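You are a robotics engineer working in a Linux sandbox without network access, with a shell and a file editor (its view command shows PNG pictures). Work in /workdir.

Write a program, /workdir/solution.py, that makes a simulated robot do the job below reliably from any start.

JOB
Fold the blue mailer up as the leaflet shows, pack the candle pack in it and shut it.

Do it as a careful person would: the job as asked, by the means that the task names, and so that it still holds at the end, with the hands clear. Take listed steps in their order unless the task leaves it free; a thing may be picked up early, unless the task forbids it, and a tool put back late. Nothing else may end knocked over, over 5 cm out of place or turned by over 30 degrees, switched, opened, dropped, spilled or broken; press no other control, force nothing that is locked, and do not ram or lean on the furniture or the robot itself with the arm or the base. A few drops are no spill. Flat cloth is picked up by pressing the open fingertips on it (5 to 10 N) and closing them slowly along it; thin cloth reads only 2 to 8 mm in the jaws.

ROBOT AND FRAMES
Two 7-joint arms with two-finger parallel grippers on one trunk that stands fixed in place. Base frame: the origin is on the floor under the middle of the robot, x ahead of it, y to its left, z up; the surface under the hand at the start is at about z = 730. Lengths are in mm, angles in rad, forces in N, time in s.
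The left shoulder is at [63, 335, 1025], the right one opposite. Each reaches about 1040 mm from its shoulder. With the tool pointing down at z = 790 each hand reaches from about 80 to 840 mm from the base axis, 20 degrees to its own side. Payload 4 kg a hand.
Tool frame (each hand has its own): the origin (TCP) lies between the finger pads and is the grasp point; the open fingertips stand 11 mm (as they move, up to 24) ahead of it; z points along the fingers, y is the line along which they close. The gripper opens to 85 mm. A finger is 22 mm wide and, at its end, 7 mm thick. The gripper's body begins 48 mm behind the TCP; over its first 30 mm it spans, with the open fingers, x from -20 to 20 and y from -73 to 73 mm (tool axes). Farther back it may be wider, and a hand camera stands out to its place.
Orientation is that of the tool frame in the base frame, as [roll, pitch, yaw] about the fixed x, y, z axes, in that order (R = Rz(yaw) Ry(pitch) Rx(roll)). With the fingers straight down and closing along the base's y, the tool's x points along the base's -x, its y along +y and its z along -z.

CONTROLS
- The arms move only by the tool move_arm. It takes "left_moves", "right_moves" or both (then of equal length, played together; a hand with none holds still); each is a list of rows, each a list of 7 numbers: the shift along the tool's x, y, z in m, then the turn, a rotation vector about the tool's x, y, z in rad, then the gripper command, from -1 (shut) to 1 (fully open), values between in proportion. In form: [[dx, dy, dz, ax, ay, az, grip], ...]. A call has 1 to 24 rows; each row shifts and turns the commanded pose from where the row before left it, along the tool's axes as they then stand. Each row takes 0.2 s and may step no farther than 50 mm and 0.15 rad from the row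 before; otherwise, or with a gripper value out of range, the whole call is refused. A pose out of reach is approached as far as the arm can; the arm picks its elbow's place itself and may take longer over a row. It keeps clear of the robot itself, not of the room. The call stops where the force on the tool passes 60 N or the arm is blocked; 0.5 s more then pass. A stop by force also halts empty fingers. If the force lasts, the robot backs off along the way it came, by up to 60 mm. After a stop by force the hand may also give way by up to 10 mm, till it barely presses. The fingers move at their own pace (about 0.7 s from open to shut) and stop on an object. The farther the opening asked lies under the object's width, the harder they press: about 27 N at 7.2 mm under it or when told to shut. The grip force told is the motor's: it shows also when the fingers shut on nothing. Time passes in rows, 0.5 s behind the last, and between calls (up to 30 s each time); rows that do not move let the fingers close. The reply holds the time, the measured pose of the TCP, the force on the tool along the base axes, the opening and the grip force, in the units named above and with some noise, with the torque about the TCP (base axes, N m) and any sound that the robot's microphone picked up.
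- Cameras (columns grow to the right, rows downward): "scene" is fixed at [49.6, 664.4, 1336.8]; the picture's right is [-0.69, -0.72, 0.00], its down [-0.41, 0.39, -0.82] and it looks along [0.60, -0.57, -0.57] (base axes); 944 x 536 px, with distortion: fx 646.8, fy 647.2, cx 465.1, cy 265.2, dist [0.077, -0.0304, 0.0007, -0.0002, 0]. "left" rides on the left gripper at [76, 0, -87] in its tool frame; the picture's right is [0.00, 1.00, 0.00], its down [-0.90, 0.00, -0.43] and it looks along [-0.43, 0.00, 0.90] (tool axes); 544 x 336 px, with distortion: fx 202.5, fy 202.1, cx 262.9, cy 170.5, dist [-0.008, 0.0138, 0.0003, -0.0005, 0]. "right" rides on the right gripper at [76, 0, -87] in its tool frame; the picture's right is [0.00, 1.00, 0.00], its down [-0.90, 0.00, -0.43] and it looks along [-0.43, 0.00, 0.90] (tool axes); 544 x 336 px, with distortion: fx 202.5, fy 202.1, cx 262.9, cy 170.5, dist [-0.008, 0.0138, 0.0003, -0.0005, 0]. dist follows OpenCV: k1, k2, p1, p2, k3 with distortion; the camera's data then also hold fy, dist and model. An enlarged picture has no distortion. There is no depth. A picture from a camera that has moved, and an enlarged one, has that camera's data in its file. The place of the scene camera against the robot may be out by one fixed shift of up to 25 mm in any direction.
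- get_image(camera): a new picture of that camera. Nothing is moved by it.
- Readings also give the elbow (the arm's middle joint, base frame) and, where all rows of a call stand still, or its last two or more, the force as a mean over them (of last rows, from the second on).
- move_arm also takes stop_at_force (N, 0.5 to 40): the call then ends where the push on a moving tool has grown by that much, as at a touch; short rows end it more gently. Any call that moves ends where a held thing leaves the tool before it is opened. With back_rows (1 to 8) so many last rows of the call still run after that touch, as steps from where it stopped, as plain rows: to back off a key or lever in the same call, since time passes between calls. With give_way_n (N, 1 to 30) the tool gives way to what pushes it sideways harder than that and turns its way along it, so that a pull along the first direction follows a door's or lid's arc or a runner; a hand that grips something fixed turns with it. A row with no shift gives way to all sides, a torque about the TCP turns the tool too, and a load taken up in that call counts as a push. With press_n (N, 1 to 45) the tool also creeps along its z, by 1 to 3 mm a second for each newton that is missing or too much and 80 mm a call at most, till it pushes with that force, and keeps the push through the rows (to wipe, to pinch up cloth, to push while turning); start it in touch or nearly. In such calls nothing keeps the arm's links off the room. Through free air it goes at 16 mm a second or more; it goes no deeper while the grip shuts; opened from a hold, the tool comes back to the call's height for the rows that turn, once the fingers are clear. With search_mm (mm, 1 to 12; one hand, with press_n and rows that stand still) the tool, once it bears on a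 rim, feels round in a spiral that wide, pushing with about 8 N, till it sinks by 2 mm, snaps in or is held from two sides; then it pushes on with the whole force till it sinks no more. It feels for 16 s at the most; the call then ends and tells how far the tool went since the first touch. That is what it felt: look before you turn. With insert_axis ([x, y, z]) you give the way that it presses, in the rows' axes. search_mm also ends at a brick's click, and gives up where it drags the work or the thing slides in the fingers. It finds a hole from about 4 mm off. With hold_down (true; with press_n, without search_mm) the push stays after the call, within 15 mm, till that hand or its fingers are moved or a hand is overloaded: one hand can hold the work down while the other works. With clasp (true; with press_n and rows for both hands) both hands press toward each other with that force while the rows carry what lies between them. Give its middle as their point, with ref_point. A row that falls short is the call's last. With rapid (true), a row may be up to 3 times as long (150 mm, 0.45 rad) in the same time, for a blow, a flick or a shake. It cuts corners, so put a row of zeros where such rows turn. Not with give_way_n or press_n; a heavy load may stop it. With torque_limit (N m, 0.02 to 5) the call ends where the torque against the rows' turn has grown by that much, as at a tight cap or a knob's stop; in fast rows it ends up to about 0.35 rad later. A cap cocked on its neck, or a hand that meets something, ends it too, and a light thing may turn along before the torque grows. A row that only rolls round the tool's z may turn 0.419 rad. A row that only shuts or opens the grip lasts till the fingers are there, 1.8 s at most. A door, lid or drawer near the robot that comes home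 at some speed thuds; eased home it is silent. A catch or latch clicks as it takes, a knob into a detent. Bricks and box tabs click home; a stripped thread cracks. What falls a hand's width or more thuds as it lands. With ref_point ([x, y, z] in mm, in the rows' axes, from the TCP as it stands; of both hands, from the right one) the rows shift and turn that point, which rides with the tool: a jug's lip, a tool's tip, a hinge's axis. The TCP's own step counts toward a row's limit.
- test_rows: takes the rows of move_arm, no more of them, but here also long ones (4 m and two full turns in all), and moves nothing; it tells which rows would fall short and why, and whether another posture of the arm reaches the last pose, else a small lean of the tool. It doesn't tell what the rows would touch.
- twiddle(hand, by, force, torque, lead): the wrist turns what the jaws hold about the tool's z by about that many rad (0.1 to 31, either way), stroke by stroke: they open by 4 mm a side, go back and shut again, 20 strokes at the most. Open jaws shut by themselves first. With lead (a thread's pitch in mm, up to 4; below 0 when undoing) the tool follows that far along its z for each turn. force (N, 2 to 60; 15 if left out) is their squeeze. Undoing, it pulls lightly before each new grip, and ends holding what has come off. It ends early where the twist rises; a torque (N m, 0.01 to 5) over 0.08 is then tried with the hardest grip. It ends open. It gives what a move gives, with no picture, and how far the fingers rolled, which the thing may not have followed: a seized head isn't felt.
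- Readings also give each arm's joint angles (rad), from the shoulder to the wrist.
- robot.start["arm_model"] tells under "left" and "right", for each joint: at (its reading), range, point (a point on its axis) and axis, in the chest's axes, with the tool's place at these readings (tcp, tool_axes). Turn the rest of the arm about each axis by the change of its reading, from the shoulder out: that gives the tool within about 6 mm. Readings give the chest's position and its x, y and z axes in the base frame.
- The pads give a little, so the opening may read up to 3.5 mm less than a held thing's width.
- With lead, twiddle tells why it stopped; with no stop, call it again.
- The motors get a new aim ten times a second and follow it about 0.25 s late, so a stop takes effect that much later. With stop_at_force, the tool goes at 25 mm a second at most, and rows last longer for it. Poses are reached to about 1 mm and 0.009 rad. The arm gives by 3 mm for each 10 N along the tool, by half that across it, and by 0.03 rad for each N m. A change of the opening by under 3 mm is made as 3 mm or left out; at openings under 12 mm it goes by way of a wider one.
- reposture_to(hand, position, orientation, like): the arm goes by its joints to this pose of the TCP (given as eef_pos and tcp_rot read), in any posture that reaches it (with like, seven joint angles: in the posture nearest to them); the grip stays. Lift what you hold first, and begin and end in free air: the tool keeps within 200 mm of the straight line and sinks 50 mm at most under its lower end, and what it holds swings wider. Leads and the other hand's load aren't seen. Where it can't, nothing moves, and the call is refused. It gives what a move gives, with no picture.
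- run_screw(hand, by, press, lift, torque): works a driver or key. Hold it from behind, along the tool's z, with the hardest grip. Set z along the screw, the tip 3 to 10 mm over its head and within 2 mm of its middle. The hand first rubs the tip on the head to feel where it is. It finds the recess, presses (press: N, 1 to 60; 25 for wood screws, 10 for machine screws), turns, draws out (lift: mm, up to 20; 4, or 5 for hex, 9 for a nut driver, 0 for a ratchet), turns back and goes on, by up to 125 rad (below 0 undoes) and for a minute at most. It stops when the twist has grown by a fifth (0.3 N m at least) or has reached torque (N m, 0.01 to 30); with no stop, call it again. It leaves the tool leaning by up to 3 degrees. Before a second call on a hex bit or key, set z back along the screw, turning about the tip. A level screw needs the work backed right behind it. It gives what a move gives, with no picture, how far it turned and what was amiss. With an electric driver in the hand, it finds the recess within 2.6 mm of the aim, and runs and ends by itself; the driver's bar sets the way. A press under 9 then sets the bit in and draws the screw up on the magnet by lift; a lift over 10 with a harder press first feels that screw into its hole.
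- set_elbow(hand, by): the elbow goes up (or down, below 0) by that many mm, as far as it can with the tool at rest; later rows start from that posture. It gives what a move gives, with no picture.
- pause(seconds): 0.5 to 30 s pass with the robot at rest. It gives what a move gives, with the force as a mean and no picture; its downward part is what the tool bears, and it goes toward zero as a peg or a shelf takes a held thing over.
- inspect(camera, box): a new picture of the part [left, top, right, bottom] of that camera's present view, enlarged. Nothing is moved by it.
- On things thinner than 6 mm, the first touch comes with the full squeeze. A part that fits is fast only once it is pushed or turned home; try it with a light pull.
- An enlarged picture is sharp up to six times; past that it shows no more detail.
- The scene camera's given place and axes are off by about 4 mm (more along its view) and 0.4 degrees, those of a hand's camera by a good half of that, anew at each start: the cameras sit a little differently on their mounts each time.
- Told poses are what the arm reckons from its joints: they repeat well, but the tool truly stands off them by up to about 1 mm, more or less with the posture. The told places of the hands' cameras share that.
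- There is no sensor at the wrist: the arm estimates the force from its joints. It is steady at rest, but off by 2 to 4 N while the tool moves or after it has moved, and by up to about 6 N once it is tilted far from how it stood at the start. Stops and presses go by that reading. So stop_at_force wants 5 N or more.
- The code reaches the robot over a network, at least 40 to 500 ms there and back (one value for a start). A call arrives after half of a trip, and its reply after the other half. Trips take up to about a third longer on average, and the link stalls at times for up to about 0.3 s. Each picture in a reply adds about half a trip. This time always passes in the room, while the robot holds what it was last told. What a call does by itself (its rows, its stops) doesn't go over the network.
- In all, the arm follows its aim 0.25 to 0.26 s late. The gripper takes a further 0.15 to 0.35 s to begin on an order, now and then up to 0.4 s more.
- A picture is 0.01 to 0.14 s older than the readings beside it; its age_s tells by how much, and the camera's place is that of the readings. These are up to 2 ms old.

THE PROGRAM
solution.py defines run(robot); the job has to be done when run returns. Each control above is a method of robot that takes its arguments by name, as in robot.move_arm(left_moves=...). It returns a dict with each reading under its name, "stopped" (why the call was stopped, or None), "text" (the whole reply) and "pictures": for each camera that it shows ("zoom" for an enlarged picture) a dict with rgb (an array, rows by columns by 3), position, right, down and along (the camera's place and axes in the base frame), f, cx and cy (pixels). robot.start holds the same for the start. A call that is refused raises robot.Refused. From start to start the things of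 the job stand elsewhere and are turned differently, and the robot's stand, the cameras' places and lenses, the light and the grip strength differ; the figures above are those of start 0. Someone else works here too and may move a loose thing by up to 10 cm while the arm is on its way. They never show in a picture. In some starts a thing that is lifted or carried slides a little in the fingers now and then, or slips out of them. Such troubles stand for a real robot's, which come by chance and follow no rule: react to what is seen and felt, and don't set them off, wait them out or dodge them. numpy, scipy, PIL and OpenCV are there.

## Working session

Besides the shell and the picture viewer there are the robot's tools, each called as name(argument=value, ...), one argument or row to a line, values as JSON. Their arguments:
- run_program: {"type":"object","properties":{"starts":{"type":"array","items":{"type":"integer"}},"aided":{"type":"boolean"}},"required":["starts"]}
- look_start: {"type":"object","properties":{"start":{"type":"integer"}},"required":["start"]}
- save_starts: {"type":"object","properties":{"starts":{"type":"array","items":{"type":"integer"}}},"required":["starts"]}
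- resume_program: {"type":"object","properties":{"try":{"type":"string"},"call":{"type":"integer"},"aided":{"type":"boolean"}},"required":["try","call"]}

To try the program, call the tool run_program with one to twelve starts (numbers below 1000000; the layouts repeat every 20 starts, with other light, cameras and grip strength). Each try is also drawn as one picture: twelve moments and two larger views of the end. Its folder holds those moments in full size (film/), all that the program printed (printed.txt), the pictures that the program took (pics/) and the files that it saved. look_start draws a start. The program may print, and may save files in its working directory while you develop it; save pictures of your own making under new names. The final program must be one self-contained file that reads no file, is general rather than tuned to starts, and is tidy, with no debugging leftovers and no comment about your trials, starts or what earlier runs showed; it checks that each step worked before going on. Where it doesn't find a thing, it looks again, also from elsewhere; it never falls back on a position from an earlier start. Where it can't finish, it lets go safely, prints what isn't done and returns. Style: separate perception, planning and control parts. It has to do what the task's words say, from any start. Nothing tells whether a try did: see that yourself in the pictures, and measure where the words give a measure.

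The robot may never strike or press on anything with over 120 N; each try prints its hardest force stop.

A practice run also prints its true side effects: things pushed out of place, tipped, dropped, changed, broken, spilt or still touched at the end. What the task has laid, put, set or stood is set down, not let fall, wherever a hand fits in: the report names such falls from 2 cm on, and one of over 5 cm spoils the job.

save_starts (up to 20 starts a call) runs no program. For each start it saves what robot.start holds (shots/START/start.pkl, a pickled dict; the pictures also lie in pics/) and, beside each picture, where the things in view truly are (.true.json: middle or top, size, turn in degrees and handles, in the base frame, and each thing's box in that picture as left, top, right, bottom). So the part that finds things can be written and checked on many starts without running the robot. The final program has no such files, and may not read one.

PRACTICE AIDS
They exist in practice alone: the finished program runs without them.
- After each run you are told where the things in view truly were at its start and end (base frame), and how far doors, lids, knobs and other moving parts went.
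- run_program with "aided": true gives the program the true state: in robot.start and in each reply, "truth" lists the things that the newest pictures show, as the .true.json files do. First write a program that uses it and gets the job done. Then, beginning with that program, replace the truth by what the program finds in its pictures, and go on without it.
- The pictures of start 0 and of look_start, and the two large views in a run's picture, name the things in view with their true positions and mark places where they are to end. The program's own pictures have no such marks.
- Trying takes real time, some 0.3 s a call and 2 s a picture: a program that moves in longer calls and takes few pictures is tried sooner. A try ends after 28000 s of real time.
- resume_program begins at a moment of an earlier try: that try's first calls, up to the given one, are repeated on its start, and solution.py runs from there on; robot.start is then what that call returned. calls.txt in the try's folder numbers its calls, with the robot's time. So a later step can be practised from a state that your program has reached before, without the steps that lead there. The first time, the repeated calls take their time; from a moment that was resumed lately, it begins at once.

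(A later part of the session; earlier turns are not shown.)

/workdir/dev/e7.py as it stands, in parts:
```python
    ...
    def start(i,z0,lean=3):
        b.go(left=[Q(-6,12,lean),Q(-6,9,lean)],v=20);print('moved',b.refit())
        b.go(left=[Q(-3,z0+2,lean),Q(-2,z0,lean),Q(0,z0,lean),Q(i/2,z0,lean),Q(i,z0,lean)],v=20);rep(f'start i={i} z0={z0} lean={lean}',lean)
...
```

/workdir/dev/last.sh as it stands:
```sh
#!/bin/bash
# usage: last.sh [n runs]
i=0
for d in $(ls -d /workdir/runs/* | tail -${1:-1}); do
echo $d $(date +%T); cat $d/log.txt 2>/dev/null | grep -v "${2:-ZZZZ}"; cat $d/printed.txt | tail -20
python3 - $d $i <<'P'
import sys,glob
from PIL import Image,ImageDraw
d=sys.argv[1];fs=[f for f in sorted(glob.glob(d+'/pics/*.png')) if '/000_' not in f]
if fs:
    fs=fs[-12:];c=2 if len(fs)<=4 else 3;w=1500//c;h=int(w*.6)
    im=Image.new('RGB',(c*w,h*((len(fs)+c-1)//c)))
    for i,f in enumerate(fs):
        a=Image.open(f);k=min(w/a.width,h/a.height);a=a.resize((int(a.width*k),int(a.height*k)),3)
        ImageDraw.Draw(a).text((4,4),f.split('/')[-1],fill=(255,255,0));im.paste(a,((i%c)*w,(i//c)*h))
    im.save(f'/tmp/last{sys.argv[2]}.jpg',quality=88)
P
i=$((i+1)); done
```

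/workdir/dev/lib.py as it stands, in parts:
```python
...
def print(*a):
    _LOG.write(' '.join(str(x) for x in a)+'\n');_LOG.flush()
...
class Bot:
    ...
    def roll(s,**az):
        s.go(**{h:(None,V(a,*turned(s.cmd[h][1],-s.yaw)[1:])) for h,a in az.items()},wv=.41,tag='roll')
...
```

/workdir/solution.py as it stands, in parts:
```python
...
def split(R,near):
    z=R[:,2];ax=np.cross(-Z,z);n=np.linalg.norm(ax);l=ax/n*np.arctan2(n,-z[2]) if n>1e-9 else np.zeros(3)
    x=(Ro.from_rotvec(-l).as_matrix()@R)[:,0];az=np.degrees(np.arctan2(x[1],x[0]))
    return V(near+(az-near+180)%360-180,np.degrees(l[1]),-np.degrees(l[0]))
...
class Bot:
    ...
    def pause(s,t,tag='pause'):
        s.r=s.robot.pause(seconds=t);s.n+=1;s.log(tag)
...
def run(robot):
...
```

View /tmp/g.jpg

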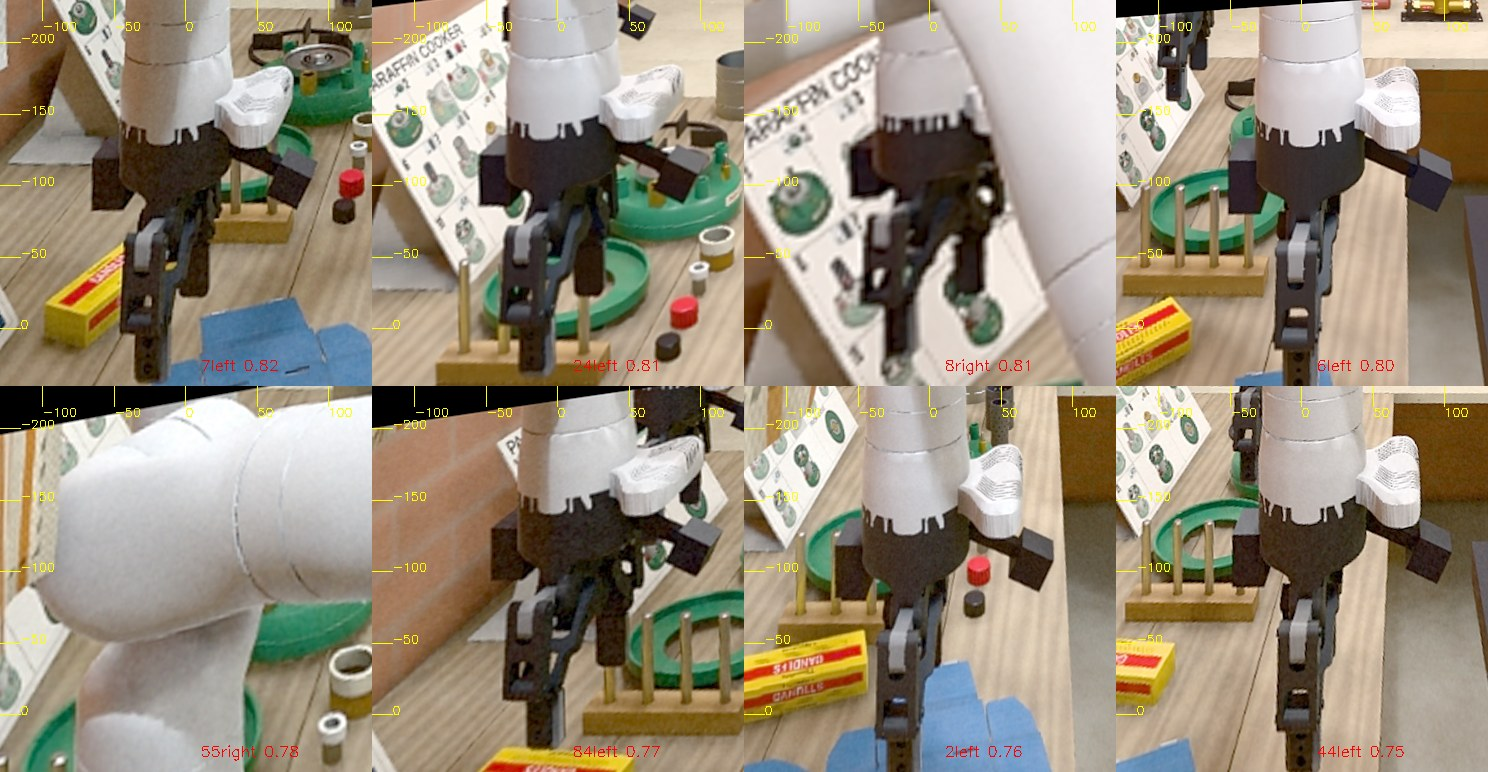

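```bash
cd /workdir && cat > dev/model.py <<'E'
import numpy as np, cv2
from scipy.spatial.transform import Rotation as Ro
np.set_printoptions(precision=1,suppress=True,linewidth=160)
def rot(ax,deg): return Ro.from_rotvec(np.radians(deg)*np.array(ax,float)/np.linalg.norm(ax)).as_matrix()
def V(*a): return np.array(a,float)
X,Y,Z=np.eye(3)
D0=np.diag([-1.,1,-1])
def cs(a): return np.cos(np.radians(a)),np.sin(np.radians(a))
def ahead(w): return 11+np.sqrt(57.5**2-(w/2-5.7)**2)-44
def tool(az,lean=0,lean_az=0):
    c,s=cs(lean_az); return V(az,lean*c,lean*s)
def mat(o): return Ro.from_rotvec(np.radians(V(-o[2],o[1],0))).as_matrix()@rot(Z,o[0]-180)@D0
def sym(p): return p+[(-x,y) for x,y in p[::-1]]
def symy(p): return p+[(x,-y) for x,y in p[::-1]]
P={'base':(None,(0,0),(1,0),sym([(95.6,-56.5),(95.6,56.5)])),
 'fw':('base',(0,-56.5),(0,-1),sym([(93,-111),(93,-56.5)])),
 'bw':('base',(0,56.5),(0,1),sym([(93,56.5),(93,111.6)])),
 'lid':('bw',(0,111.6),(0,1),sym([(88,111.6),(88,221.2)])),
 'tf':('lid',(0,221.2),(0,1),sym([(82.5,221.2),(82.5,255),(66,271)]))}
for n,k in (('l',-1),('r',1)):
    m=lambda p,j=1:[(k*x,j*y) for x,y in p]
    ear=[(92.4,59.5),(145.5,59.5),(145.5,95),(121,108),(92.4,110)]
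    P[n+'fe']=('fw',(k*92.4,0),(k,0),m(ear,-1));P[n+'be']=('bw',(k*92.4,0),(k,0),m(ear))
    P[n+'ow']=('base',(k*95.6,0),(k,0),m(symy([(95.6,57),(151,57)])))
    P[n+'wt']=(n+'ow',(k*151,0),(k,0),m(symy([(151,53.5),(157.6,53.5)])))
    P[n+'iw']=(n+'wt',(k*157.6,0),(k,0),m(symy([(157.6,53),(211.5,51)])))
    P[n+'lw']=('lid',(k*84.6,0),(k,0),m([(84.6,116),(88,116),(108,126),(125,143),(135,163),(135,201),(88,217),(84.6,217)]))
def frames(A):
    F={'base':(np.eye(3),np.zeros(3))}
    for n,(par,h,d,o) in P.items():
        if par:
            R0,t0=F[par];R=rot(np.cross(V(*d,0),Z),A.get(n,0));h=V(*h,1.5);F[n]=(R0@R,R0@(h-R@h)+t0)
    return F
def box(x,y,z,s=6):
    g=[np.linspace(a,b,max(2,int((b-a)/s)+1)) for a,b in (x,y,z)];p=np.stack(np.meshgrid(*g,indexing='ij'),-1)
    m=np.ones(p.shape[:3],bool);m[1:-1,1:-1,1:-1]=0;return p[m]
from functools import lru_cache
@lru_cache(None)
def gripper(w):
    """points in the tool frame, origin between the fingertips"""
    al=np.arctan2(37.76,43.04)-np.arcsin((w/2-4.7)/57.26);c,s=np.cos(al),np.sin(al);R=np.array([[c,-s],[s,c]])
    P1=V(12.7,61.4)+R@V(37.76,43.04);P2=V(30.6,54.9)+R@V(37.6,43.3);P3=V(30.6,54.9)+R@V(31.5,-3.76);tip=P1[1]+45
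    out=[box((-11,11),(w/2,w/2+7),(tip-37,tip),5),box((-8,8),(w/2+7,w/2+11),(tip-37,tip-7),5)]
    for a,b,hx in ((V(12.7,61.4),P1,19.5),(P1,P2,13.5),(P2,P3,13.5),(P3,V(30.6,54.9),10)):
        for t in np.linspace(0,1,9):
            q=a+(b-a)*t;out.append(np.array([(x,q[0]+5.5*np.cos(u),q[1]+5.5*np.sin(u)) for x in np.linspace(-hx,hx,4) for u in np.arange(0,6.2,1.57)]))
    g=np.vstack(out);g=np.vstack([g,g*V(1,-1,1)])
    cyl=np.array([(r*np.cos(u),r*np.sin(u),z) for z,r in [(z,39) for z in range(-20,56,10)]+[(z,45) for z in range(-150,-20,20)] for u in np.arange(0,6.28,.3)])
    g=np.vstack([g,cyl,box((-25,25),(-40,40),(55,75),10),box((68,102),(-14,14),(14,52),9),box((-58,-35),(-15,15),(8,48),9),box((40,76),(-45,45),(-32,0),10)])
    return g-V(0,0,tip)
def pdist(q,poly):
    a=np.array(poly,float);b=np.roll(a,-1,0);e=b-a;d=q[:,None,:2]-a
    t=np.clip((d*e).sum(-1)/(e*e).sum(-1),0,1);D=np.linalg.norm(d-t[...,None]*e,axis=-1).min(1)
    cr=e[:,0]*d[...,1]-e[:,1]*d[...,0];ins=(cr>=0).all(1)|(cr<=0).all(1)
    return np.where(ins,-D,D)
def pts(tip,o,w=0,skip=0):
    g=gripper(w);g=g[g[:,2]<=-skip+1e-6];return np.array(tip,float)+g@mat(o).T
def clear(tip,o,w,A,skip=0,ignore=()):
    """clearance per panel; negative = how deep the gripper reaches through the panel (from its nearest edge)"""
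    g=pts(tip,o,w,skip);out={'table':g[:,2].min()}
    for n,(R,t) in frames(A).items():
        if n in ignore: continue
        q=(g-t)@R;h=np.abs(q[:,2]-1.5)-1.5;near=h<max(40,h.min()+1)
        d=pdist(q[near],P[n][3]);h=h[near];out[n]=np.where(d>0,np.hypot(d,np.maximum(h,0)),np.where(h<1.5,np.minimum(h,d),h)).min()
    return out
def show(c,lim=12): return ' '.join(f'{k}:{v:.0f}' for k,v in sorted(c.items(),key=lambda t:t[1]) if v<lim)
def hands(a,b):
    from scipy.spatial import cKDTree
    return cKDTree(pts(*a)).query(pts(*b)*V(-1,1,1))[0].min()
E
cat > /tmp/o1.py <<'E'
import sys;sys.path.insert(0,'/workdir/dev')
from model import *
import itertools
for th in (36,50,70,90,120,150,174):
    A=dict(bw=th,rbe=46 if th<130 else 5)
    r=36;off=12 if th<150 else 4
    c,s=cs(th);tip=V(80,56.5+r*c+off*s,1.5+r*s-off*c)
    res=[]
    for az,lean,la in itertools.product((90,135,180,225,270),(20,35,45,55,65),(-30,-15,0,15,30,45,70)):
        C=clear(tip,tool(az,lean,la),0,A,skip=22,ignore=('rbe',));res.append((min(C.values()),az,lean,la,show(C)))
    res.sort(reverse=True);print(th,tip)
    for x in res[:7]: print('  ',round(x[0],1),x[1:])
E
time python3 /tmp/o1.py
```

```text
36 [80.  92.7 13. ]
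   5.2 (270, 55, -30, 'bw:5 lid:12')
   5.2 (90, 55, -30, 'bw:5 lid:12')
   5.2 (270, 45, -30, 'bw:5 lid:9')
   5.2 (90, 45, -30, 'bw:5 lid:9')
   4.7 (135, 55, -15, 'bw:5 rlw:10 lid:11')
   4.4 (135, 65, -15, 'bw:4 riw:6 table:9')
   4.3 (90, 35, -30, 'bw:4 lid:7 rlw:9')
50 [80.  88.8 21.4]
   7.1 (270, 65, 70, 'rlw:7 lid:7')
   4.1 (135, 55, -30, 'bw:4 lid:10 rlw:11')
   4.0 (135, 65, -30, 'bw:4')
   3.6 (180, 65, -15, 'bw:4 rlw:5 lid:9')
   3.5 (135, 65, -15, 'bw:3 rlw:9 lid:11')
   3.0 (180, 65, -30, 'bw:3 lid:9 rlw:12')
   2.3 (270, 65, -15, 'bw:2 table:2 lid:8 rlw:9 riw:12 row:12')
70 [80.  80.1 31.2]
   18.5 (270, 65, 70, '')
   14.8 (225, 65, 70, '')
   14.5 (270, 55, 70, '')
   13.6 (135, 65, 70, '')
   12.8 (180, 65, 70, '')
   12.7 (90, 55, 70, '')
   11.7 (270, 65, 45, 'rlw:12')
90 [80.  68.5 37.5]
   23.9 (270, 65, 70, '')
   22.3 (225, 65, 70, '')
   21.5 (270, 55, 70, '')
   19.9 (135, 65, 70, '')
   19.6 (180, 55, 70, '')
   19.3 (135, 55, 70, '')
   19.0 (180, 65, 70, '')
120 [80.  48.9 38.7]
   28.8 (135, 55, 70, '')
   28.2 (225, 55, 70, '')
   28.0 (270, 65, 70, '')
   28.0 (225, 65, 70, '')
   27.8 (180, 55, 70, '')
   27.8 (270, 55, 70, '')
   27.2 (135, 45, 70, '')
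150 [80.  27.3 23. ]
   21.9 (225, 35, 70, '')
   21.9 (180, 35, 70, '')
   21.7 (135, 35, 70, '')
   21.6 (135, 20, 70, '')
   21.5 (270, 35, 70, '')
   21.5 (90, 35, 70, '')
   21.2 (270, 20, 70, '')
174 [80.  21.1  9.2]
   21.1 (225, 20, 45, '')
   21.1 (225, 20, 70, '')
   20.7 (270, 20, 70, '')
   20.7 (90, 20, 70, '')
   20.6 (135, 20, 70, '')
   20.6 (225, 20, 30, '')
   20.5 (180, 20, 15, '')
real	0m12.047s
user	0m11.496s
sys	0m0.465s
```

```bash
cd /workdir && python3 - <<'E'
s=open('dev/model.py').read()
s=s.replace("(tip-37,tip),5)","(tip-37,tip),3)").replace("np.linspace(0,1,9)","np.linspace(0,1,13)").replace("np.where(h<1.5,np.minimum(h,d),h)","np.where(h<1.2,np.minimum(h,d),h)")
open('dev/model.py','w').write(s)
E
cat > /tmp/o1.py <<'E'
import sys;sys.path.insert(0,'/workdir/dev')
from model import *
import itertools
for th,r,u in ((36,36,80),(36,28,82),(55,32,80),(70,36,80),(90,36,80)):
    A=dict(bw=th,rbe=46 if th<130 else 5)
    off=10
    c,s=cs(th);tip=V(u,56.5+r*c+off*s,1.5+r*s-off*c)
    res=[]
    for az,lean,la in itertools.product((90,135,180,225,270),(35,45,55,62),(0,10,20,30,45,60)):
        C=clear(tip,tool(az,lean,la),0,A,skip=14,ignore=('rbe',));res.append((min(C.values()),az,lean,la,show(C)))
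    res.sort(reverse=True);print(th,tip)
    for x in res[:9]: print('  ',round(x[0],1),x[1:])
E
time python3 /tmp/o1.py
```

```text
36 [80.  91.5 14.6]
   -2.7 (270, 62, 0, 'bw:-3 table:3 lid:3 rlw:4')
   -2.7 (90, 62, 0, 'bw:-3 table:3 lid:3 rlw:4')
   -3.3 (225, 62, 0, 'bw:-3 rlw:-2 lid:5 riw:9 table:10')
   -3.8 (270, 62, 10, 'bw:-4 rlw:-2 table:1 lid:2')
   -3.8 (90, 62, 10, 'bw:-4 rlw:-2 table:1 lid:2')
   -4.2 (135, 62, 0, 'bw:-4 rlw:4 lid:5 table:10')
   -4.4 (270, 55, 0, 'bw:-4 rlw:1 lid:2')
   -4.4 (90, 55, 0, 'bw:-4 rlw:1 lid:2')
   -4.6 (180, 62, 0, 'bw:-5 rlw:-1 lid:4')
36 [82.  85.   9.9]
   -1.4 (225, 62, 0, 'bw:-1 riw:2 rlw:4 table:5 rwt:9 row:9')
   -2.2 (270, 62, 0, 'table:-2 bw:-1 rlw:10 lid:11')
   -2.2 (90, 62, 0, 'table:-2 bw:-1 rlw:10 lid:11')
   -2.2 (135, 62, 0, 'bw:-2 table:5 rlw:12')
   -2.6 (180, 62, 0, 'bw:-3 rlw:6 table:7 lid:11')
   -3.1 (225, 55, 0, 'bw:-3 rlw:2 table:8 lid:12')
   -3.3 (180, 62, 10, 'bw:-3 rlw:4 table:6 lid:9')
   -3.4 (270, 55, 0, 'bw:-3 rlw:8 lid:10 table:11')
   -3.4 (90, 55, 0, 'bw:-3 rlw:8 lid:10 table:11')
55 [80. 83. 22.]
   3.3 (270, 62, 60, 'bw:3 rlw:4 lid:5')
   -0.8 (225, 62, 60, 'tf:-1 rlw:-0 bw:2 lid:4')
   -3.1 (225, 62, 45, 'rlw:-3 bw:-2 lid:6')
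   -3.2 (270, 62, 0, 'bw:-3 rlw:-2 lid:7 table:10')
   -3.2 (90, 62, 0, 'bw:-3 rlw:-2 lid:7 table:10')
   -4.3 (135, 62, 20, 'rlw:-4 bw:-3 lid:4 table:10')
   -4.5 (135, 62, 10, 'bw:-5 rlw:-3 lid:5')
   -4.6 (180, 62, 0, 'bw:-5 rlw:1 lid:6')
   -4.6 (180, 62, 10, 'bw:-5 rlw:-0 lid:7')
70 [80.  78.2 31.9]
   7.8 (270, 62, 60, 'bw:8 lid:8 rlw:9')
   7.5 (180, 62, 60, 'rlw:8 bw:9 lid:9')
   6.7 (225, 62, 60, 'bw:7 lid:7 rlw:8')
   6.4 (135, 62, 60, 'bw:6 lid:7 rlw:8')
   5.9 (270, 55, 60, 'bw:6 lid:6 rlw:8')
   5.9 (90, 55, 60, 'bw:6 lid:6 rlw:8')
   5.1 (270, 62, 45, 'bw:5 lid:5 rlw:7')
   5.1 (90, 62, 45, 'bw:5 lid:5 rlw:7 table:12')
   4.4 (135, 55, 60, 'bw:4 lid:5 rlw:5')
90 [80.  66.5 37.5]
   13.6 (180, 62, 60, '')
   12.9 (225, 62, 60, '')
   12.3 (270, 62, 60, '')
   12.0 (180, 55, 60, '')
   12.0 (135, 62, 60, 'bw:12')
   11.0 (225, 55, 60, 'bw:11 lid:11')
   10.8 (270, 55, 60, 'bw:11')
   10.8 (90, 55, 60, 'bw:11')
   10.6 (180, 62, 45, 'bw:11')
real	0m10.022s
user	0m9.335s
sys	0m0.851s
```

```bash
cd /workdir && python3 - <<'E'
import pickle,numpy as np,json
np.set_printoptions(precision=2,suppress=True,linewidth=200)
s=pickle.load(open('shots/0/start.pkl','rb'));print(s['arm_model']['left']['range']);print(s['arm_model']['right']['range'])
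for n in list(range(20))+[24,44,64,35,55]:
    s=pickle.load(open(f'shots/{n}/start.pkl','rb'))
    T={}
    for c in('scene','left','right'):
        try:
            j=json.load(open(f'shots/{n}/pics/000_{c}.true.json'))
            for t in (j if isinstance(j,list) else j.get('things',j.get('truth',[]))): T[t['name']]=t
        except Exception as e: pass
    m=T.get('blue mailer',{});c=T.get('candle pack',{})
    print(n,np.array(s['left_joint angles']),np.array(s['right_joint angles']),np.round(s['left_eef_pos']).astype(int),np.round(s['right_eef_pos']).astype(int),m.get('centre'),m.get('yaw'),c.get('centre'),c.get('yaw'))
E
```

```text
[[-3.05433, 3.05433], [-2.19911, 2.19911], [-3.05433, 3.05433], [0.03491, 2.53073], [-3.05433, 3.05433], [-2.04204, 2.04204], [-3.05433, 3.05433]]
[[-3.05433, 3.05433], [-2.19911, 2.19911], [-3.05433, 3.05433], [0.03491, 2.53073], [-3.05433, 3.05433], [-2.04204, 2.04204], [-3.05433, 3.05433]]
0 [ 0.57  0.58  0.86  1.48 -0.45  1.29 -2.81] [-0.07  0.56 -0.71  1.38  0.36  1.33  2.49] [549 303 974] [ 519 -160 1000] [413.0, 125.0, 731.0] -102.0 [626.0, -89.0, 748.0] 69.0
1 [ 0.85  0.48  0.92  1.51 -0.39  1.34 -3.04] [-0.26  0.56 -0.9   1.48  0.45  1.31  2.46] [ 502  209 1012] [ 506 -199  996] [354.0, 77.0, 731.0] -82.0 [544.0, -182.0, 748.0] 122.0
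2 [ 0.65  0.34 -0.12  1.66  0.04  1.15  2.36] [ 0.32  0.48  1.06  1.4  -0.42  1.5  -2.43] [373  45 983] [ 494 -476 1061] [374.0, -99.0, 731.0] -76.0 [567.0, -274.0, 748.0] 18.0
3 [ 0.06  0.19 -0.61  1.84  0.12  1.14  2.43] [-0.54  0.58 -1.22  1.5   0.55  1.44  2.44] [349 140 999] [ 484 -248 1034] [426.0, 18.0, 731.0] 6.0 [496.0, -152.0, 748.0] 175.0
4 [ 0.96  0.53  1.17  1.38 -0.48  1.54 -2.97] [-0.11  0.55 -0.74  1.39  0.38  1.34  2.5 ] [ 503  206 1064] [ 517 -172 1006] [478.0, 100.0, 731.0] -66.0 [644.0, -190.0, 748.0] -6.0
5 [ 0.1   0.34 -0.37  1.83  0.15  0.99  2.61] [-0.61  0.68 -1.07  1.5   0.61  1.32  2.63] [422 182 942] [ 532 -332  973] [389.0, 23.0, 731.0] -71.0 [582.0, -223.0, 748.0] 134.0
6 [ 0.21  0.03 -0.28  1.95  0.01  1.17  2.66] [-0.14  0.53 -0.78  1.33  0.36  1.43  2.51] [ 323  193 1013] [ 514 -177 1040] [347.0, 83.0, 731.0] -77.0 [575.0, -123.0, 748.0] -137.0
7 [ 0.58  0.6   1.23  1.61 -0.58  1.35 -2.42] [ 0.24  0.38 -0.45  1.37  0.16  1.43  2.46] [502 404 986] [ 449  -99 1062] [472.0, 178.0, 731.0] -68.0 [704.0, -28.0, 748.0] -110.0
8 [ 0.46  0.64  0.98  1.58 -0.55  1.23 -2.52] [-0.08  0.61 -0.74  1.45  0.42  1.24  2.44] [535 392 942] [ 520 -157  963] [402.0, 126.0, 731.0] -71.0 [462.0, -118.0, 748.0] 15.0
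9 [ 1.49 -0.19  0.91  1.96  0.15  1.31  2.52] [ 0.07  0.6  -0.61  1.33  0.34  1.32  2.47] [ 304  222 1048] [ 529 -126  989] [481.0, 173.0, 731.0] -90.0 [617.0, -75.0, 748.0] -94.0
10 [ 0.07  0.08 -0.51  1.71  0.04  1.37  2.55] [-0.4   0.57 -1.08  1.46  0.5   1.4   2.44] [ 342  156 1072] [ 497 -220 1024] [415.0, 37.0, 731.0] -75.0 [632.0, -229.0, 748.0] -41.0
11 [-0.13  0.36 -0.42  1.62  0.15  1.19  2.82] [ 0.09  0.39 -0.61  1.46  0.22  1.37  2.43] [479 256 994] [ 445 -117 1044] [432.0, 143.0, 731.0] -58.0 [549.0, -100.0, 748.0] -3.0
12 [-0.62  0.53 -1.08  1.74  0.5   1.18  2.54] [-0.07  0.54 -0.69  1.36  0.34  1.36  2.52] [460 289 965] [ 517 -165 1014] [456.0, 127.0, 731.0] -124.0 [452.0, -130.0, 748.0] 8.0
13 [ 0.47  0.85  1.36  1.38 -0.83  1.54 -2.32] [ 0.17  0.4  -0.55  1.41  0.21  1.39  2.42] [569 422 974] [ 449  -99 1049] [381.0, 143.0, 731.0] -96.0 [489.0, -170.0, 748.0] 20.0
14 [-0.79  0.39 -0.14  1.38  0.05  1.37 -2.5 ] [ 0.51  0.61  0.92  1.39 -0.48  1.38 -2.73] [ 419  626 1044] [ 562 -334  994] [345.0, 44.0, 731.0] -81.0 [592.0, -238.0, 748.0] -79.0
15 [ 0.88  0.48  1.01  1.62 -0.42  1.28 -2.94] [-0.07  0.6  -0.75  1.41  0.41  1.29  2.44] [489 236 993] [ 521 -153  981] [474.0, 124.0, 731.0] -74.0 [671.0, -127.0, 748.0] 112.0
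16 [-2.56 -0.89 -1.31  1.49 -0.89  1.82 -2.06] [ 0.12  0.39 -0.57  1.45  0.21  1.37  2.43] [ 479  406 1048] [ 446 -112 1044] [391.0, 165.0, 731.0] -96.0 [569.0, -129.0, 748.0] 64.0
17 [-2.21 -0.88 -1.32  1.39 -0.9   1.88 -2.48] [-0.34  0.78 -1.    1.32  0.65  1.38  2.5 ] [ 487  240 1071] [ 577 -244  963] [427.0, 119.0, 731.0] -90.0 [581.0, -192.0, 748.0] 155.0
18 [-0.97  0.42 -0.07  1.51  0.03  1.2  -2.24] [-0.12  0.56 -0.81  1.34  0.4   1.4   2.47] [342 701 987] [ 518 -165 1022] [355.0, 127.0, 731.0] -79.0 [512.0, -118.0, 748.0] -110.0
19 [ 0.25  0.65  0.86  1.49 -0.5   1.24 -2.47] [ 0.29  0.41 -0.4   1.4   0.16  1.37  2.45] [547 454 942] [ 452  -87 1042] [505.0, 204.0, 731.0] 8.0 [581.0, -12.0, 748.0] 10.0
24 [ 0.12  0.1  -0.48  1.7   0.04  1.36  2.53] [-0.39  0.55 -1.11  1.37  0.49  1.51  2.46] [ 346  150 1069] [ 498 -219 1060] [478.0, 100.0, 731.0] -66.0 [644.0, -190.0, 748.0] -6.0
44 [ 0.03  0.1  -0.55  1.86  0.06  1.19  2.54] [ 0.03  0.37 -0.64  1.49  0.22  1.36  2.45] [ 338  166 1018] [ 441 -130 1045] [478.0, 100.0, 731.0] -66.0 [644.0, -190.0, 748.0] -6.0
64 [ 0.43  0.   -0.05  1.89  0.    1.25  2.66] [-0.05  0.62 -0.74  1.41  0.42  1.28  2.43] [ 324  192 1038] [ 524 -148  972] [478.0, 100.0, 731.0] -66.0 [644.0, -190.0, 748.0] -6.0
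35 [-0.63  0.93 -1.27  1.24  0.87  1.54  2.65] [ 0.07  0.64 -0.65  1.34  0.38  1.29  2.42] [596 382 969] [ 531 -116  970] [474.0, 123.0, 731.0] -74.0 [671.0, -127.0, 748.0] 112.0
55 [-0.25  0.28 -0.75  1.73  0.2   1.21  2.58] [-0.09  0.6  -0.75  1.43  0.41  1.27  2.44] [ 413  203 1012] [ 520 -159  974] [474.0, 124.0, 731.0] -74.0 [671.0, -127.0, 748.0] 112.0
```

```bash
cd /workdir && mkdir -p src && cat > src/a_geometry.py <<'E'
"""Folds the blue mailer, packs the candle pack in it and shuts the lid.

Mailer frame: origin under the middle of the base, X to the right, Y toward the lid, Z up; mm and degrees.
A hand's waypoints use u, the distance along X toward that hand's own side, so one path serves both hands.
"""
from collections import namedtuple

import cv2
import numpy as np
from scipy.spatial.transform import Rotation

# ================================================================ geometry

TABLE = 730.0
X, Y, Z = np.eye(3)
HANDS = ('left', 'right')
SIGN = {'left': -1, 'right': 1}
OTHER = {'left': 'right', 'right': 'left'}
OPEN = 85.0


def vec(*a):
    return np.array(a, float)


def cos_sin(deg):
    return np.cos(np.radians(deg)), np.sin(np.radians(deg))


def rot(axis, deg):
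    return Rotation.from_rotvec(np.radians(deg) * np.asarray(axis, float)).as_matrix()


def wrap(deg):
    return (deg + 180) % 360 - 180


def tool_axes(turn):
    """Axes of a tool given as (azimuth of its camera side, lean of its wrist along x, along y)."""
    lean = Rotation.from_rotvec(np.radians([-turn[2], turn[1], 0])).as_matrix()
    return lean @ rot(Z, turn[0] - 180) @ np.diag([-1.0, 1, -1])


def tool_turn(axes, near):
    """Inverse of tool_axes, with the azimuth closest to near."""
    normal = np.cross(-Z, axes[:, 2])
    size = np.linalg.norm(normal)
    lean = normal / max(size, 1e-9) * np.arctan2(size, -axes[2, 2])
    x = Rotation.from_rotvec(-lean).apply(axes[:, 0])
    azimuth = np.degrees(np.arctan2(x[1], x[0]))
    return vec(near + wrap(azimuth - near), np.degrees(lean[1]), -np.degrees(lean[0]))


def tip_ahead(opening):
    """How far the fingertips stand ahead of the TCP."""
    return np.sqrt(57.5 ** 2 - (opening / 2 - 5.7) ** 2) - 33


Pose = namedtuple('Pose', 'tip turn opening')
Way = namedtuple('Way', 'u y z azimuth lean toward opening', defaults=(0, 0, 0))


class Frame(namedtuple('Frame', 'x y yaw')):
    """A place on the table."""

    def world(self, points):
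        return np.asarray(points, float) @ rot(Z, self.yaw).T + vec(self.x, self.y, TABLE)

    def local(self, points):
        return (np.asarray(points, float) - vec(self.x, self.y, TABLE)) @ rot(Z, self.yaw)

    def pose(self, hand, way):
        azimuth, toward = way.azimuth, way.toward
        if hand == 'left':
            azimuth, toward = 180 - azimuth, 180 - toward
        c, s = cos_sin(toward + self.yaw)
        return Pose(self.world((SIGN[hand] * way.u, way.y, way.z)),
                    vec(azimuth + self.yaw, way.lean * c, way.lean * s), way.opening)
E
cat > src/c_control.py <<'E'


# ================================================================ control

class Failed(Exception):
    """A step could not be brought to its end."""


class Arms:
    """Turns fingertip waypoints into rows for move_arm and keeps track of the commanded poses."""

    def __init__(self, robot):
        self.robot = robot
        self.reading = robot.start
        self.aim = {}
        for hand in HANDS:
            q7 = np.degrees(self.reading[hand + '_joint angles'][6])
            opening = self.reading[hand + '_opening']
            self.adopt(hand, SIGN[hand] * (q7 + 28), 0.0 if opening < 2 else min(opening, OPEN))

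    def adopt(self, hand, azimuth, opening):
        """Takes the measured pose as the commanded one."""
        axes = Rotation.from_euler('xyz', self.reading[hand + '_tcp_rot']).as_matrix()
        tip = np.array(self.reading[hand + '_eef_pos']) + axes[:, 2] * tip_ahead(opening)
        self.aim[hand] = Pose(tip, tool_turn(axes, azimuth), opening)

    def tip(self, hand):
        axes = Rotation.from_euler('xyz', self.reading[hand + '_tcp_rot']).as_matrix()
        return np.array(self.reading[hand + '_eef_pos']) + axes[:, 2] * tip_ahead(self.aim[hand].opening)

    def force(self, hand):
        return np.array(self.reading[hand + '_ft_force'])

    def opening(self, hand):
        return self.reading[hand + '_opening']

    @staticmethod
    def between(a, b, part):
        return Pose(*(p + (q - p) * part for p, q in zip(a, b)))

    @staticmethod
    def row(a, b):
        axes_a, axes_b = tool_axes(a.turn), tool_axes(b.turn)
        shift = b.tip - axes_b[:, 2] * tip_ahead(b.opening) - a.tip + axes_a[:, 2] * tip_ahead(a.opening)
        turn = Rotation.from_matrix(axes_a.T @ axes_b).as_rotvec()
        return [*map(float, axes_a.T @ shift / 1000), *map(float, turn), float(b.opening / OPEN * 2 - 1)]

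    def row_count(self, a, b, step, roll):
        sixths = np.array([self.row(self.between(a, b, k / 6), self.between(a, b, (k + 1) / 6)) for k in range(6)])
        shift = 6000 * np.linalg.norm(sixths[:, :3], axis=1).max()
        turn = 6 * np.linalg.norm(sixths[:, 3:6], axis=1).max()
        return int(np.ceil(max(shift / step, turn / (0.4 if roll else 0.14), abs(b.opening - a.opening) / 30, 1) - 1e-6))

    def move(self, paths, step=45, roll=False, **options):
        """Plays the hands' lists of poses together, waypoint by waypoint; False if the arms were stopped."""
        tracks = {hand: [self.aim[hand]] for hand in paths}
        for k in range(max(map(len, paths.values()))):
            goals = {hand: path[min(k, len(path) - 1)] for hand, path in paths.items()}
            count = max(self.row_count(tracks[hand][-1], goals[hand], step, roll) for hand in paths)
            for hand, track in tracks.items():
                track += [self.between(track[-1], goals[hand], (i + 1) / count) for i in range(count)]
        for first in range(0, len(track) - 1, 24):
            rows = {}
            for hand, track in tracks.items():
                part = track[first:first + 25]
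                rows[hand + '_moves'] = [self.row(a, b) for a, b in zip(part, part[1:])]
            self.reading = self.robot.move_arm(**rows, **options)
            for hand, track in tracks.items():
                self.aim[hand] = track[first:first + 25][-1]
            if self.reading['stopped'] or 'out of reach' in self.reading['text']:
                for hand in paths:
                    self.adopt(hand, self.aim[hand].turn[0], self.aim[hand].opening)
                return False
        return True

    def roll(self, azimuths):
        """Turns the hands about their own axes."""
        paths = {}
        for hand, azimuth in azimuths.items():
            aim = self.aim[hand]
            paths[hand] = [aim._replace(turn=vec(azimuth, *aim.turn[1:]))]
        return self.move(paths, roll=True)

    def wait(self, seconds):
        self.reading = self.robot.pause(seconds=seconds)
E
cat > dev/dbg.py <<'E'


# ================================================================ development only
np.set_printoptions(precision=1, suppress=True, linewidth=160)
_LOG = open('log.txt', 'w')
def log(*a):
    _LOG.write(' '.join(str(x) for x in a) + '\n'); _LOG.flush()
class Spy:
    """wraps the robot: counts calls, logs poses and truth"""
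    def __init__(s, robot):
        s._r = robot; s.start = robot.start; s.Refused = robot.Refused; s.n = 0; s.T = {}; s.all = {}; s.job = None; s.tag = ''
        s.sc = robot.start['pictures'].get('scene'); s.last = robot.start; s.note(robot.start)
    def note(s, r):
        out = []
        for t in r.get('truth', []):
            s.all[t['name']] = t
            if ('mailer' in t['name'] or 'candle' in t['name']) and 'inside' not in t['name']:
                k = ''.join(w[0] if t['name'] != 'blue mailer lid' else w for w in t['name'].replace('blue mailer ', '').split())
                if 'now' in t:
                    v = round(t['now'])
                    if s.T.get(k, 0) != v: out.append(f'{k}={v}')
                else:
                    f = s.job.box if s.job and s.job.box else Frame(0, 0, 0)
                    w = (*t['centre'], t['yaw'], t['tilt']); v = w
                    if s.T.get(k) != v: out.append(f"{k}=({','.join(str(round(x)) for x in f.local(t['centre']))}|{wrap(t['yaw'] - f.yaw):.0f},{t['tilt']:.0f})")
                s.T[k] = v
        return '-> ' + ' '.join(sorted(out)) if out else ''
    def __getattr__(s, name):
        fn = getattr(s._r, name)
        def call(**kw):
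            try: r = fn(**kw)
            except s.Refused as e: log('REFUSED', name, e); raise
            s.n += 1
            if name == 'test_rows': return r
            s.last = r; ms = []; f = s.job.box if s.job and s.job.box else Frame(0, 0, 0); g = lambda v: ','.join('%.0f' % x for x in v)
            for h in HANDS:
                if h + '_moves' in kw or kw.get('hand') == h or name == 'pause':
                    R = Rotation.from_euler('xyz', r[h + '_tcp_rot']).as_matrix(); w = min(max(r[h + '_opening'], 0), 85)
                    m = vec(SIGN[h], 1, 1)
                    ms.append(f"{h[0].upper()}({g(m * f.local(np.array(r[h + '_eef_pos']) + R[:, 2] * tip_ahead(w)))}) F({g(m * (np.array(r[h + '_ft_force']) @ rot(Z, f.yaw)))})" + (f' w{w:.1f}' if w > .4 else ''))
            extra = [l[:230] for l in r['text'].split('\n') if not l.startswith(('time', 'left_', 'right_', 'chest', 'left joints', 'right joints'))] if name not in ('get_image', 'inspect') else []
            log(f'[{s.n}] {s.tag or (name if name != "move_arm" else "")} t={r["time"]}', *ms, *extra, s.note(r)); s.tag = ''
            return r
        return call
    def snap(s, at=(0, 0, 40), size=190):
        if s.sc is None: s.sc = s.get_image(camera='scene')['pictures']['scene']
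        c = s.sc; d = s.job.box.world(at) - np.array(c['position']); z = d @ c['along']
        u = c['f'] * (d @ c['right']) / z + c['cx']; v = c['f'] * (d @ c['down']) / z + c['cy']; k = c['f'] * size / z
        s.inspect(camera='scene', box=[int(max(0, u - k)), int(max(0, v - k * .6)), int(min(944, u + k)), int(min(536, v + k * .6))])
    def true_frame(s):
        M = {'back wall': (0, 56.5), 'front wall': (0, -56.5), 'left outer wall': (-95.6, 0), 'right outer wall': (95.6, 0)}
        T = {t['name']: t for t in s.last['truth']}; flat = lambda n: abs(s.all.get('blue mailer ' + n, {}).get('now', 99)) < 2
        for n, k in (('left', -1), ('right', 1)):
            if flat(n + ' outer wall'): M.update({n + ' wall top': (k * 151, 0), n + ' inner wall': (k * 157.6, 0)})
            if flat('front wall'): M[n + ' front ear'] = (k * 92.4, -84.8)
            if flat('back wall'): M.update({n + ' back ear': (k * 92.4, 84.8), n + ' lid wing': (k * 84.6, 164.8), 'lid': (0, 111.6), 'tuck flap': (0, 221.2)})
        b = T.get('blue mailer') or s.all['blue mailer']; A = [(0, 0)]; B = [b['centre'][:2]]
        for n, p in M.items():
            if 'blue mailer ' + n in T: A.append(p); B.append(T['blue mailer ' + n]['pivot'][:2])
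        A = np.array(A, float); B = np.array(B, float); a = A - A.mean(0); c = B - B.mean(0)
        th = np.degrees(np.arctan2((a[:, 0] * c[:, 1] - a[:, 1] * c[:, 0]).sum(), (a * c).sum())) if len(A) > 2 else b['yaw']
        return Frame(*(B.mean(0) - rot(Z, th)[:2, :2] @ A.mean(0)), th)
E
cat > dev/m1.py <<'E'


class Job:
    def __init__(s, robot):
        s.robot = robot; robot.job = s; s.box = None; s.arms = Arms(robot); s.look()
    def look(s):
        new = s.robot.true_frame()
        log('   frame', np.array(new), '' if s.box is None else (s.box.local((new.x, new.y, 0))[:2], round(new.yaw - s.box.yaw, 1))); s.box = new
    def go(s, tag='', step=45, **paths):
        s.robot.tag = tag
        opts = {k: paths.pop(k) for k in list(paths) if k not in HANDS}
        return s.arms.move({h: [w if isinstance(w, Pose) else s.box.pose(h, w) for w in (p if isinstance(p, list) else [p])] for h, p in paths.items()}, step, **opts)
    def roll(s, **az):
        s.robot.tag = 'roll'; s.arms.roll({h: s.box.pose(h, Way(0, 0, 0, a)).turn[0] for h, a in az.items()})
    def snap(s, *a, **k): s.robot.snap(*a, **k)

def pad(edge, z, along, axis):
    """open gripper whose outer pad stands `edge` from the middle, its end at height z"""
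    d = edge - 42.4
    return Way(d, along, z + 2.6, 90, 3, 0, OPEN) if axis == 'u' else Way(along, -d, z + 2.6, 180, 3, -90, OPEN)
def lift_path(hinge, length):
    out = [(hinge + length + 7, 14), (hinge + length + 5, 1), (hinge + length + 3, -1), (hinge + length - 4, -1)]
    return out, [(hinge + length * cos_sin(a)[0] - c, length * cos_sin(a)[1] - 1) for a, c in ((10, 7), (20, 6), (30, 5), (42, 4))]

def stage1(j):
    j.roll(left=90, right=180)
    down, up = lift_path(92.4, 53.1)
    j.go('over', left=pad(155, 50, 77, 'u'), right=Way(30, 25, 40, 180, 35, 0))
    j.go('hold', 15, right=Way(30, 25, -5, 180, 35, 0)); j.look()
    j.go('edge', 20, left=[pad(*p, 77, 'u') for p in down])
    j.go('lift', 8, left=[pad(*p, 77, 'u') for p in up]); j.look()
    j.go('erect', 15, left=[pad(110, 28, 74, 'u'), Way(92.4 - 38, 72, 18, 90, 35, 90, OPEN)])
    j.go('pinch', 15, left=[Way(92.4, 72, 18, 90, 35, 90, 0)] * 4); j.snap()
    def swing(a):
        c, s = cos_sin(a); return Way(92.4, 56.5 + 15.5 * c - 16.5 * s, 1.5 + 15.5 * s + 16.5 * c, 90, 35 - a, 90, 0)
    j.go('swing', left=[swing(a) for a in range(8, 89, 8)]); j.snap()
    j.go('unhold', right=[Way(35, 20, 25, 180, 35, 0), Way(150, -60, 120, 180, 25, 0)])
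    goal = Frame(460, 120, -90); start = j.box; n = 6
    j.go('carry', 20, left=[Frame(*(np.array(start) + (np.array(goal) - start) * k / n)).pose('left', swing(88)) for k in range(1, n + 1)])
    j.look(); j.snap()
    j.box = goal
    j.go('back', left=[swing(a) for a in range(80, 39, -8)])
    j.go('open', left=[swing(40)._replace(opening=40), swing(40)._replace(opening=OPEN), Way(110, 20, 110, 90, 10, -90, OPEN)]); j.look()
def stage2(j):
    j.roll(left=135, right=180)
    def behind(a, r, u, *o):
        c, s = cos_sin(a); off = 10 if a < 150 else 10 - (a - 150) / 5
        return Way(u, 56.5 + r * c + off * s, 1.5 + r * s - off * c, *o)
    j.go('over', left=Way(175, 60, 80, 135, 50, 0), right=Way(170, -5, 30, 180, 30, 0, OPEN))
    j.go('hold', 15, right=Way(170, -5, -6, 180, 30, 0, OPEN)); j.look()
    j.go('side', 25, left=[Way(150, 88, 45, 135, 62, 0), Way(110, 88, 13, 135, 62, 0), Way(82, 86, 10, 135, 62, 0)]); j.snap()
    j.go('push', 15, left=[behind(55, 32, 80, 150, 58, 30), behind(70, 36, 80, 170, 52, 55), behind(90, 38, 78, 180, 42, 55)]); j.snap()
    j.go('push', 15, left=[behind(110, 38, 74, 180, 35, 45), behind(130, 38, 70, 180, 30, 30), behind(150, 38, 66, 180, 25, 15)])
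    j.go('push', 10, left=[behind(165, 38, 62, 180, 20, 0), behind(176, 38, 60, 180, 20, 0)]); j.snap()
    j.go('let up', 15, left=[behind(a, 38, 70, 180, 30, 30) for a in (150, 130)] + [behind(110, 38, 74, 180, 35, 45), behind(80, 38, 78, 180, 45, 55)])
    j.go('away', left=[Way(170, 80, 60, 180, 45, 30), Way(200, 20, 120, 180, 25, 0)], right=[Way(170, -5, 30, 180, 30, 0, OPEN), Way(190, -30, 120, 180, 25, 0, OPEN)]); j.look(); j.snap()
E
cat > dev/mk.sh <<'E'
#!/bin/bash
# usage: mk.sh mechanics.py "python statements of run"
cd /workdir; cat src/a_geometry.py src/c_control.py dev/dbg.py "$1" > solution.py
printf '\n\ndef run(robot):\n    j = Job(Spy(robot))\n    %s\n' "$2" >> solution.py; python3 -c "import solution"; rm -f log.txt; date
E
dev/mk.sh dev/m1.py "stage1(j); stage2(j)"
```

```text
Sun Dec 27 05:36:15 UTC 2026
```

run_program(
  starts=[44],
  aided=true,
)

```text
start 44: the program crashed; ended at 16 s after 8 calls; force stops 0; side effects: cb box is still touched; picture: runs/012_start44/film.png
truly, at the start (base frame, mm): blue mailer middle [478.0, 100.0, 731.0], turned -66.0 degrees; candle pack middle [644.0, -190.0, 748.0], turned -6.0 degrees; blue mailer inside top [482.0, 102.0, 733.0], turned -66.0 degrees; blue mailer left front ear middle [355.0, 174.0, 731.0], turned to -0.0 degrees (shut 90.0, open 0.0); blue mailer left outer wall middle [428.0, 213.0, 731.0], turned to -0.0 degrees (shut 90.0, open 0.0); blue mailer left wall top middle [416.0, 241.0, 731.0], turned to 0.0 degrees (shut 90.0, open 0.0); blue mailer front wall middle [402.0, 66.0, 731.0], turned to 0.0 degrees (shut 90.0, open 0.0); blue mailer left inner wall middle [403.0, 269.0, 731.0], turned to 0.0 degrees (shut 90.0, open 0.0); cooker leg middle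 [510.0, -315.0, 798.0], turned -90.0 degrees; blue mailer right front ear middle [451.0, -41.0, 731.0], turned to -0.0 degrees (shut 90.0, open 0.0); cooker leg middle [555.0, -315.0, 798.0], turned -90.0 degrees; blue mailer right inner wall middle [554.0, -68.0, 731.0], turned to 0.0 degrees (shut 90.0, open 0.0); blue mailer left back ear middle [506.0, 241.0, 731.0], turned to 0.0 degrees (shut 90.0, open 0.0); blue mailer right wall top middle [541.0, -41.0, 731.0], turned to 0.0 degrees (shut 90.0, open 0.0); cooker leg middle [600.0, -315.0, 798.0], turned -90.0 degrees; blue mailer right outer wall middle [529.0, -13.0, 731.0], turned to -0.0 degrees (shut 90.0, open 0.0)
truly, at the end (base frame, mm): blue mailer middle [486.0, 83.0, 731.0], turned -68.0 degrees; candle pack middle [644.0, -190.0, 748.0], turned -6.0 degrees; blue mailer inside top [489.0, 84.0, 733.0], turned -68.0 degrees; blue mailer left back ear middle [519.0, 221.0, 738.0], turned to 16.1 degrees (shut 90.0, open 0.0); blue mailer back wall middle [564.0, 114.0, 731.0], turned to 0.0 degrees (shut 90.0, open 0.0); blue mailer left outer wall middle [440.0, 198.0, 732.0], turned to 1.0 degrees (shut 90.0, open 0.0); blue mailer left lid wing middle [603.0, 242.0, 732.0], turned to 0.7 degrees (shut 90.0, open 0.0); blue mailer left wall top middle [429.0, 226.0, 732.0], turned to 0.0 degrees (shut 90.0, open 0.0); blue mailer right outer wall middle [531.0, -32.0, 732.0], turned to 0.4 degrees (shut 90.0, open 0.0); blue mailer right back ear middle [606.0, 4.0, 732.0], turned to 0.5 degrees (shut 90.0, open 0.0); blue mailer left inner wall middle [417.0, 254.0, 733.0], turned to 0.0 degrees (shut 90.0, open 0.0); blue mailer front wall middle [408.0, 52.0, 732.0], turned to 0.3 degrees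 (shut 90.0, open 0.0); blue mailer right wall top middle [543.0, -61.0, 732.0], turned to -0.1 degrees (shut 90.0, open 0.0); blue mailer lid middle [640.0, 144.0, 732.0], turned to 0.2 degrees (shut 90.0, open 0.0); blue mailer right front ear middle [452.0, -57.0, 732.0], turned to 0.0 degrees (shut 90.0, open 0.0); blue mailer right lid wing middle [680.0, 48.0, 732.0], turned to 0.3 degrees (shut 90.0, open 0.0)
truly, parts that move: blue mailer left front ear turns from 90 (shut) to 0 (open) degrees: -0 at the start, -0 to -0 on the way, -0 at the end; blue mailer left outer wall turns from 90 (shut) to 0 (open) degrees: -0 at the start, -0 to 1 on the way, 1 at the end; blue mailer left wall top turns from 90 (shut) to 0 (open) degrees: 0 at the start, 0 to 0 on the way, 0 at the end; blue mailer front wall turns from 90 (shut) to 0 (open) degrees: 0 at the start, 0 to 0.3 on the way, 0.3 at the end; blue mailer left inner wall turns from 90 (shut) to 0 (open) degrees: 0 at the start, 0 to 0 on the way, 0 at the end; blue mailer right front ear turns from 90 (shut) to 0 (open) degrees: -0 at the start, -0 to -0 on the way, 0 at the end; blue mailer right inner wall turns from 90 (shut) to 0 (open) degrees: 0 at the start, 0 to 0 on the way, -0 at the end; blue mailer left back ear turns from 90 (shut) to 0 (open) degrees: 0 at the start, 0 to 43 on the way, 16.1 at the end
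Traceback (most recent call last):
  File "solution.py", line 286, in run
    stage1(j); stage2(j)
    ~~~~~~^^^
  File "solution.py", line 258, in stage1
    j.go('pinch', 15, left=[Way(92.4, 72, 18, 90, 35, 90, 0)] * 4); j.snap()
                                                                    ~~~~~~^^
  File "solution.py", line 240, in snap
    def snap(s, *a, **k): s.robot.snap(*a, **k)
                          ~~~~~~~~~~~~^^^^^^^^^
  File "solution.py", line 212, in snap
    s.inspect(camera='scene', box=[int(max(0, u - k)), int(max(0, v - k * .6)), int(min(944, u + k)), int(min(536, v + k * .6))])
    ~~~~~~~~~^^^^^^^^^^^^^^^^^^^^^^^^^^^^^^^^^^^^^^^^^^^^^^^^^^^^^^^^^^^^^^^^^^^^^^^^^^^^^^^^^^^^^^^^^^^^^^^^^^^^^^^^^^^^^^^^^^^^
  File "solution.py", line 205, in call
    log(f'[{s.n}] {s.tag or (name if name != "move_arm" else "")} t={r["time"]}', *ms, *extra, s.note(r)); s.tag = ''
                                                                     ~^^^^^^^^
KeyError: 'time'
```

```bash
cd /workdir && dev/last.sh 1
```

```text
/workdir/runs/012_start44 05:38:41
   frame [478.3 100.1 -65.9] 
[1] roll t=3.8 L(117,-102,277) F(-0,-2,-0) w85.0 R(195,-129,304) F(-1,1,0) w85.0 
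[2] over t=6.2 L(113,77,52) F(-1,-3,0) w85.0 R(30,24,39) F(-1,-1,0) 
[3] hold t=7.4 R(29,25,8) F(2,-8,23) -> bm=(-1,1,1|-0,0)
   frame [478.9 100.7 -66. ] (array([-0.3,  0.7]), np.float64(-0.1))
[4] edge t=9.0 L(102,77,2) F(6,-4,1) w85.0 
[5] lift t=11.2 L(87,78,38) F(3,-1,-2) w85.0 -> lbe=43
   frame [479.2 100.9 -66.1] (array([-0. ,  0.5]), np.float64(-0.2))
[6] erect t=13.3 L(54,71,19) F(0,-2,-2) w85.0 -> bm=(19,-1,1|-2,0) lbe=16 llw=1 low=1
[7] pinch t=15.3 L(92,71,19) F(-0,-3,-2) 
  File "<frozen runpy>", line 203, in _run_module_as_main
  File "<frozen runpy>", line 88, in _run_code
  File "solution.py", line 286, in run
    stage1(j); stage2(j)
    ~~~~~~^^^
  File "solution.py", line 258, in stage1
    j.go('pinch', 15, left=[Way(92.4, 72, 18, 90, 35, 90, 0)] * 4); j.snap()
                                                                    ~~~~~~^^
  File "solution.py", line 240, in snap
    def snap(s, *a, **k): s.robot.snap(*a, **k)
                          ~~~~~~~~~~~~^^^^^^^^^
  File "solution.py", line 212, in snap
    s.inspect(camera='scene', box=[int(max(0, u - k)), int(max(0, v - k * .6)), int(min(944, u + k)), int(min(536, v + k * .6))])
    ~~~~~~~~~^^^^^^^^^^^^^^^^^^^^^^^^^^^^^^^^^^^^^^^^^^^^^^^^^^^^^^^^^^^^^^^^^^^^^^^^^^^^^^^^^^^^^^^^^^^^^^^^^^^^^^^^^^^^^^^^^^^^
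  File "solution.py", line 205, in call
    log(f'[{s.n}] {s.tag or (name if name != "move_arm" else "")} t={r["time"]}', *ms, *extra, s.note(r)); s.tag = ''
                                                                     ~^^^^^^^^
KeyError: 'time'
```

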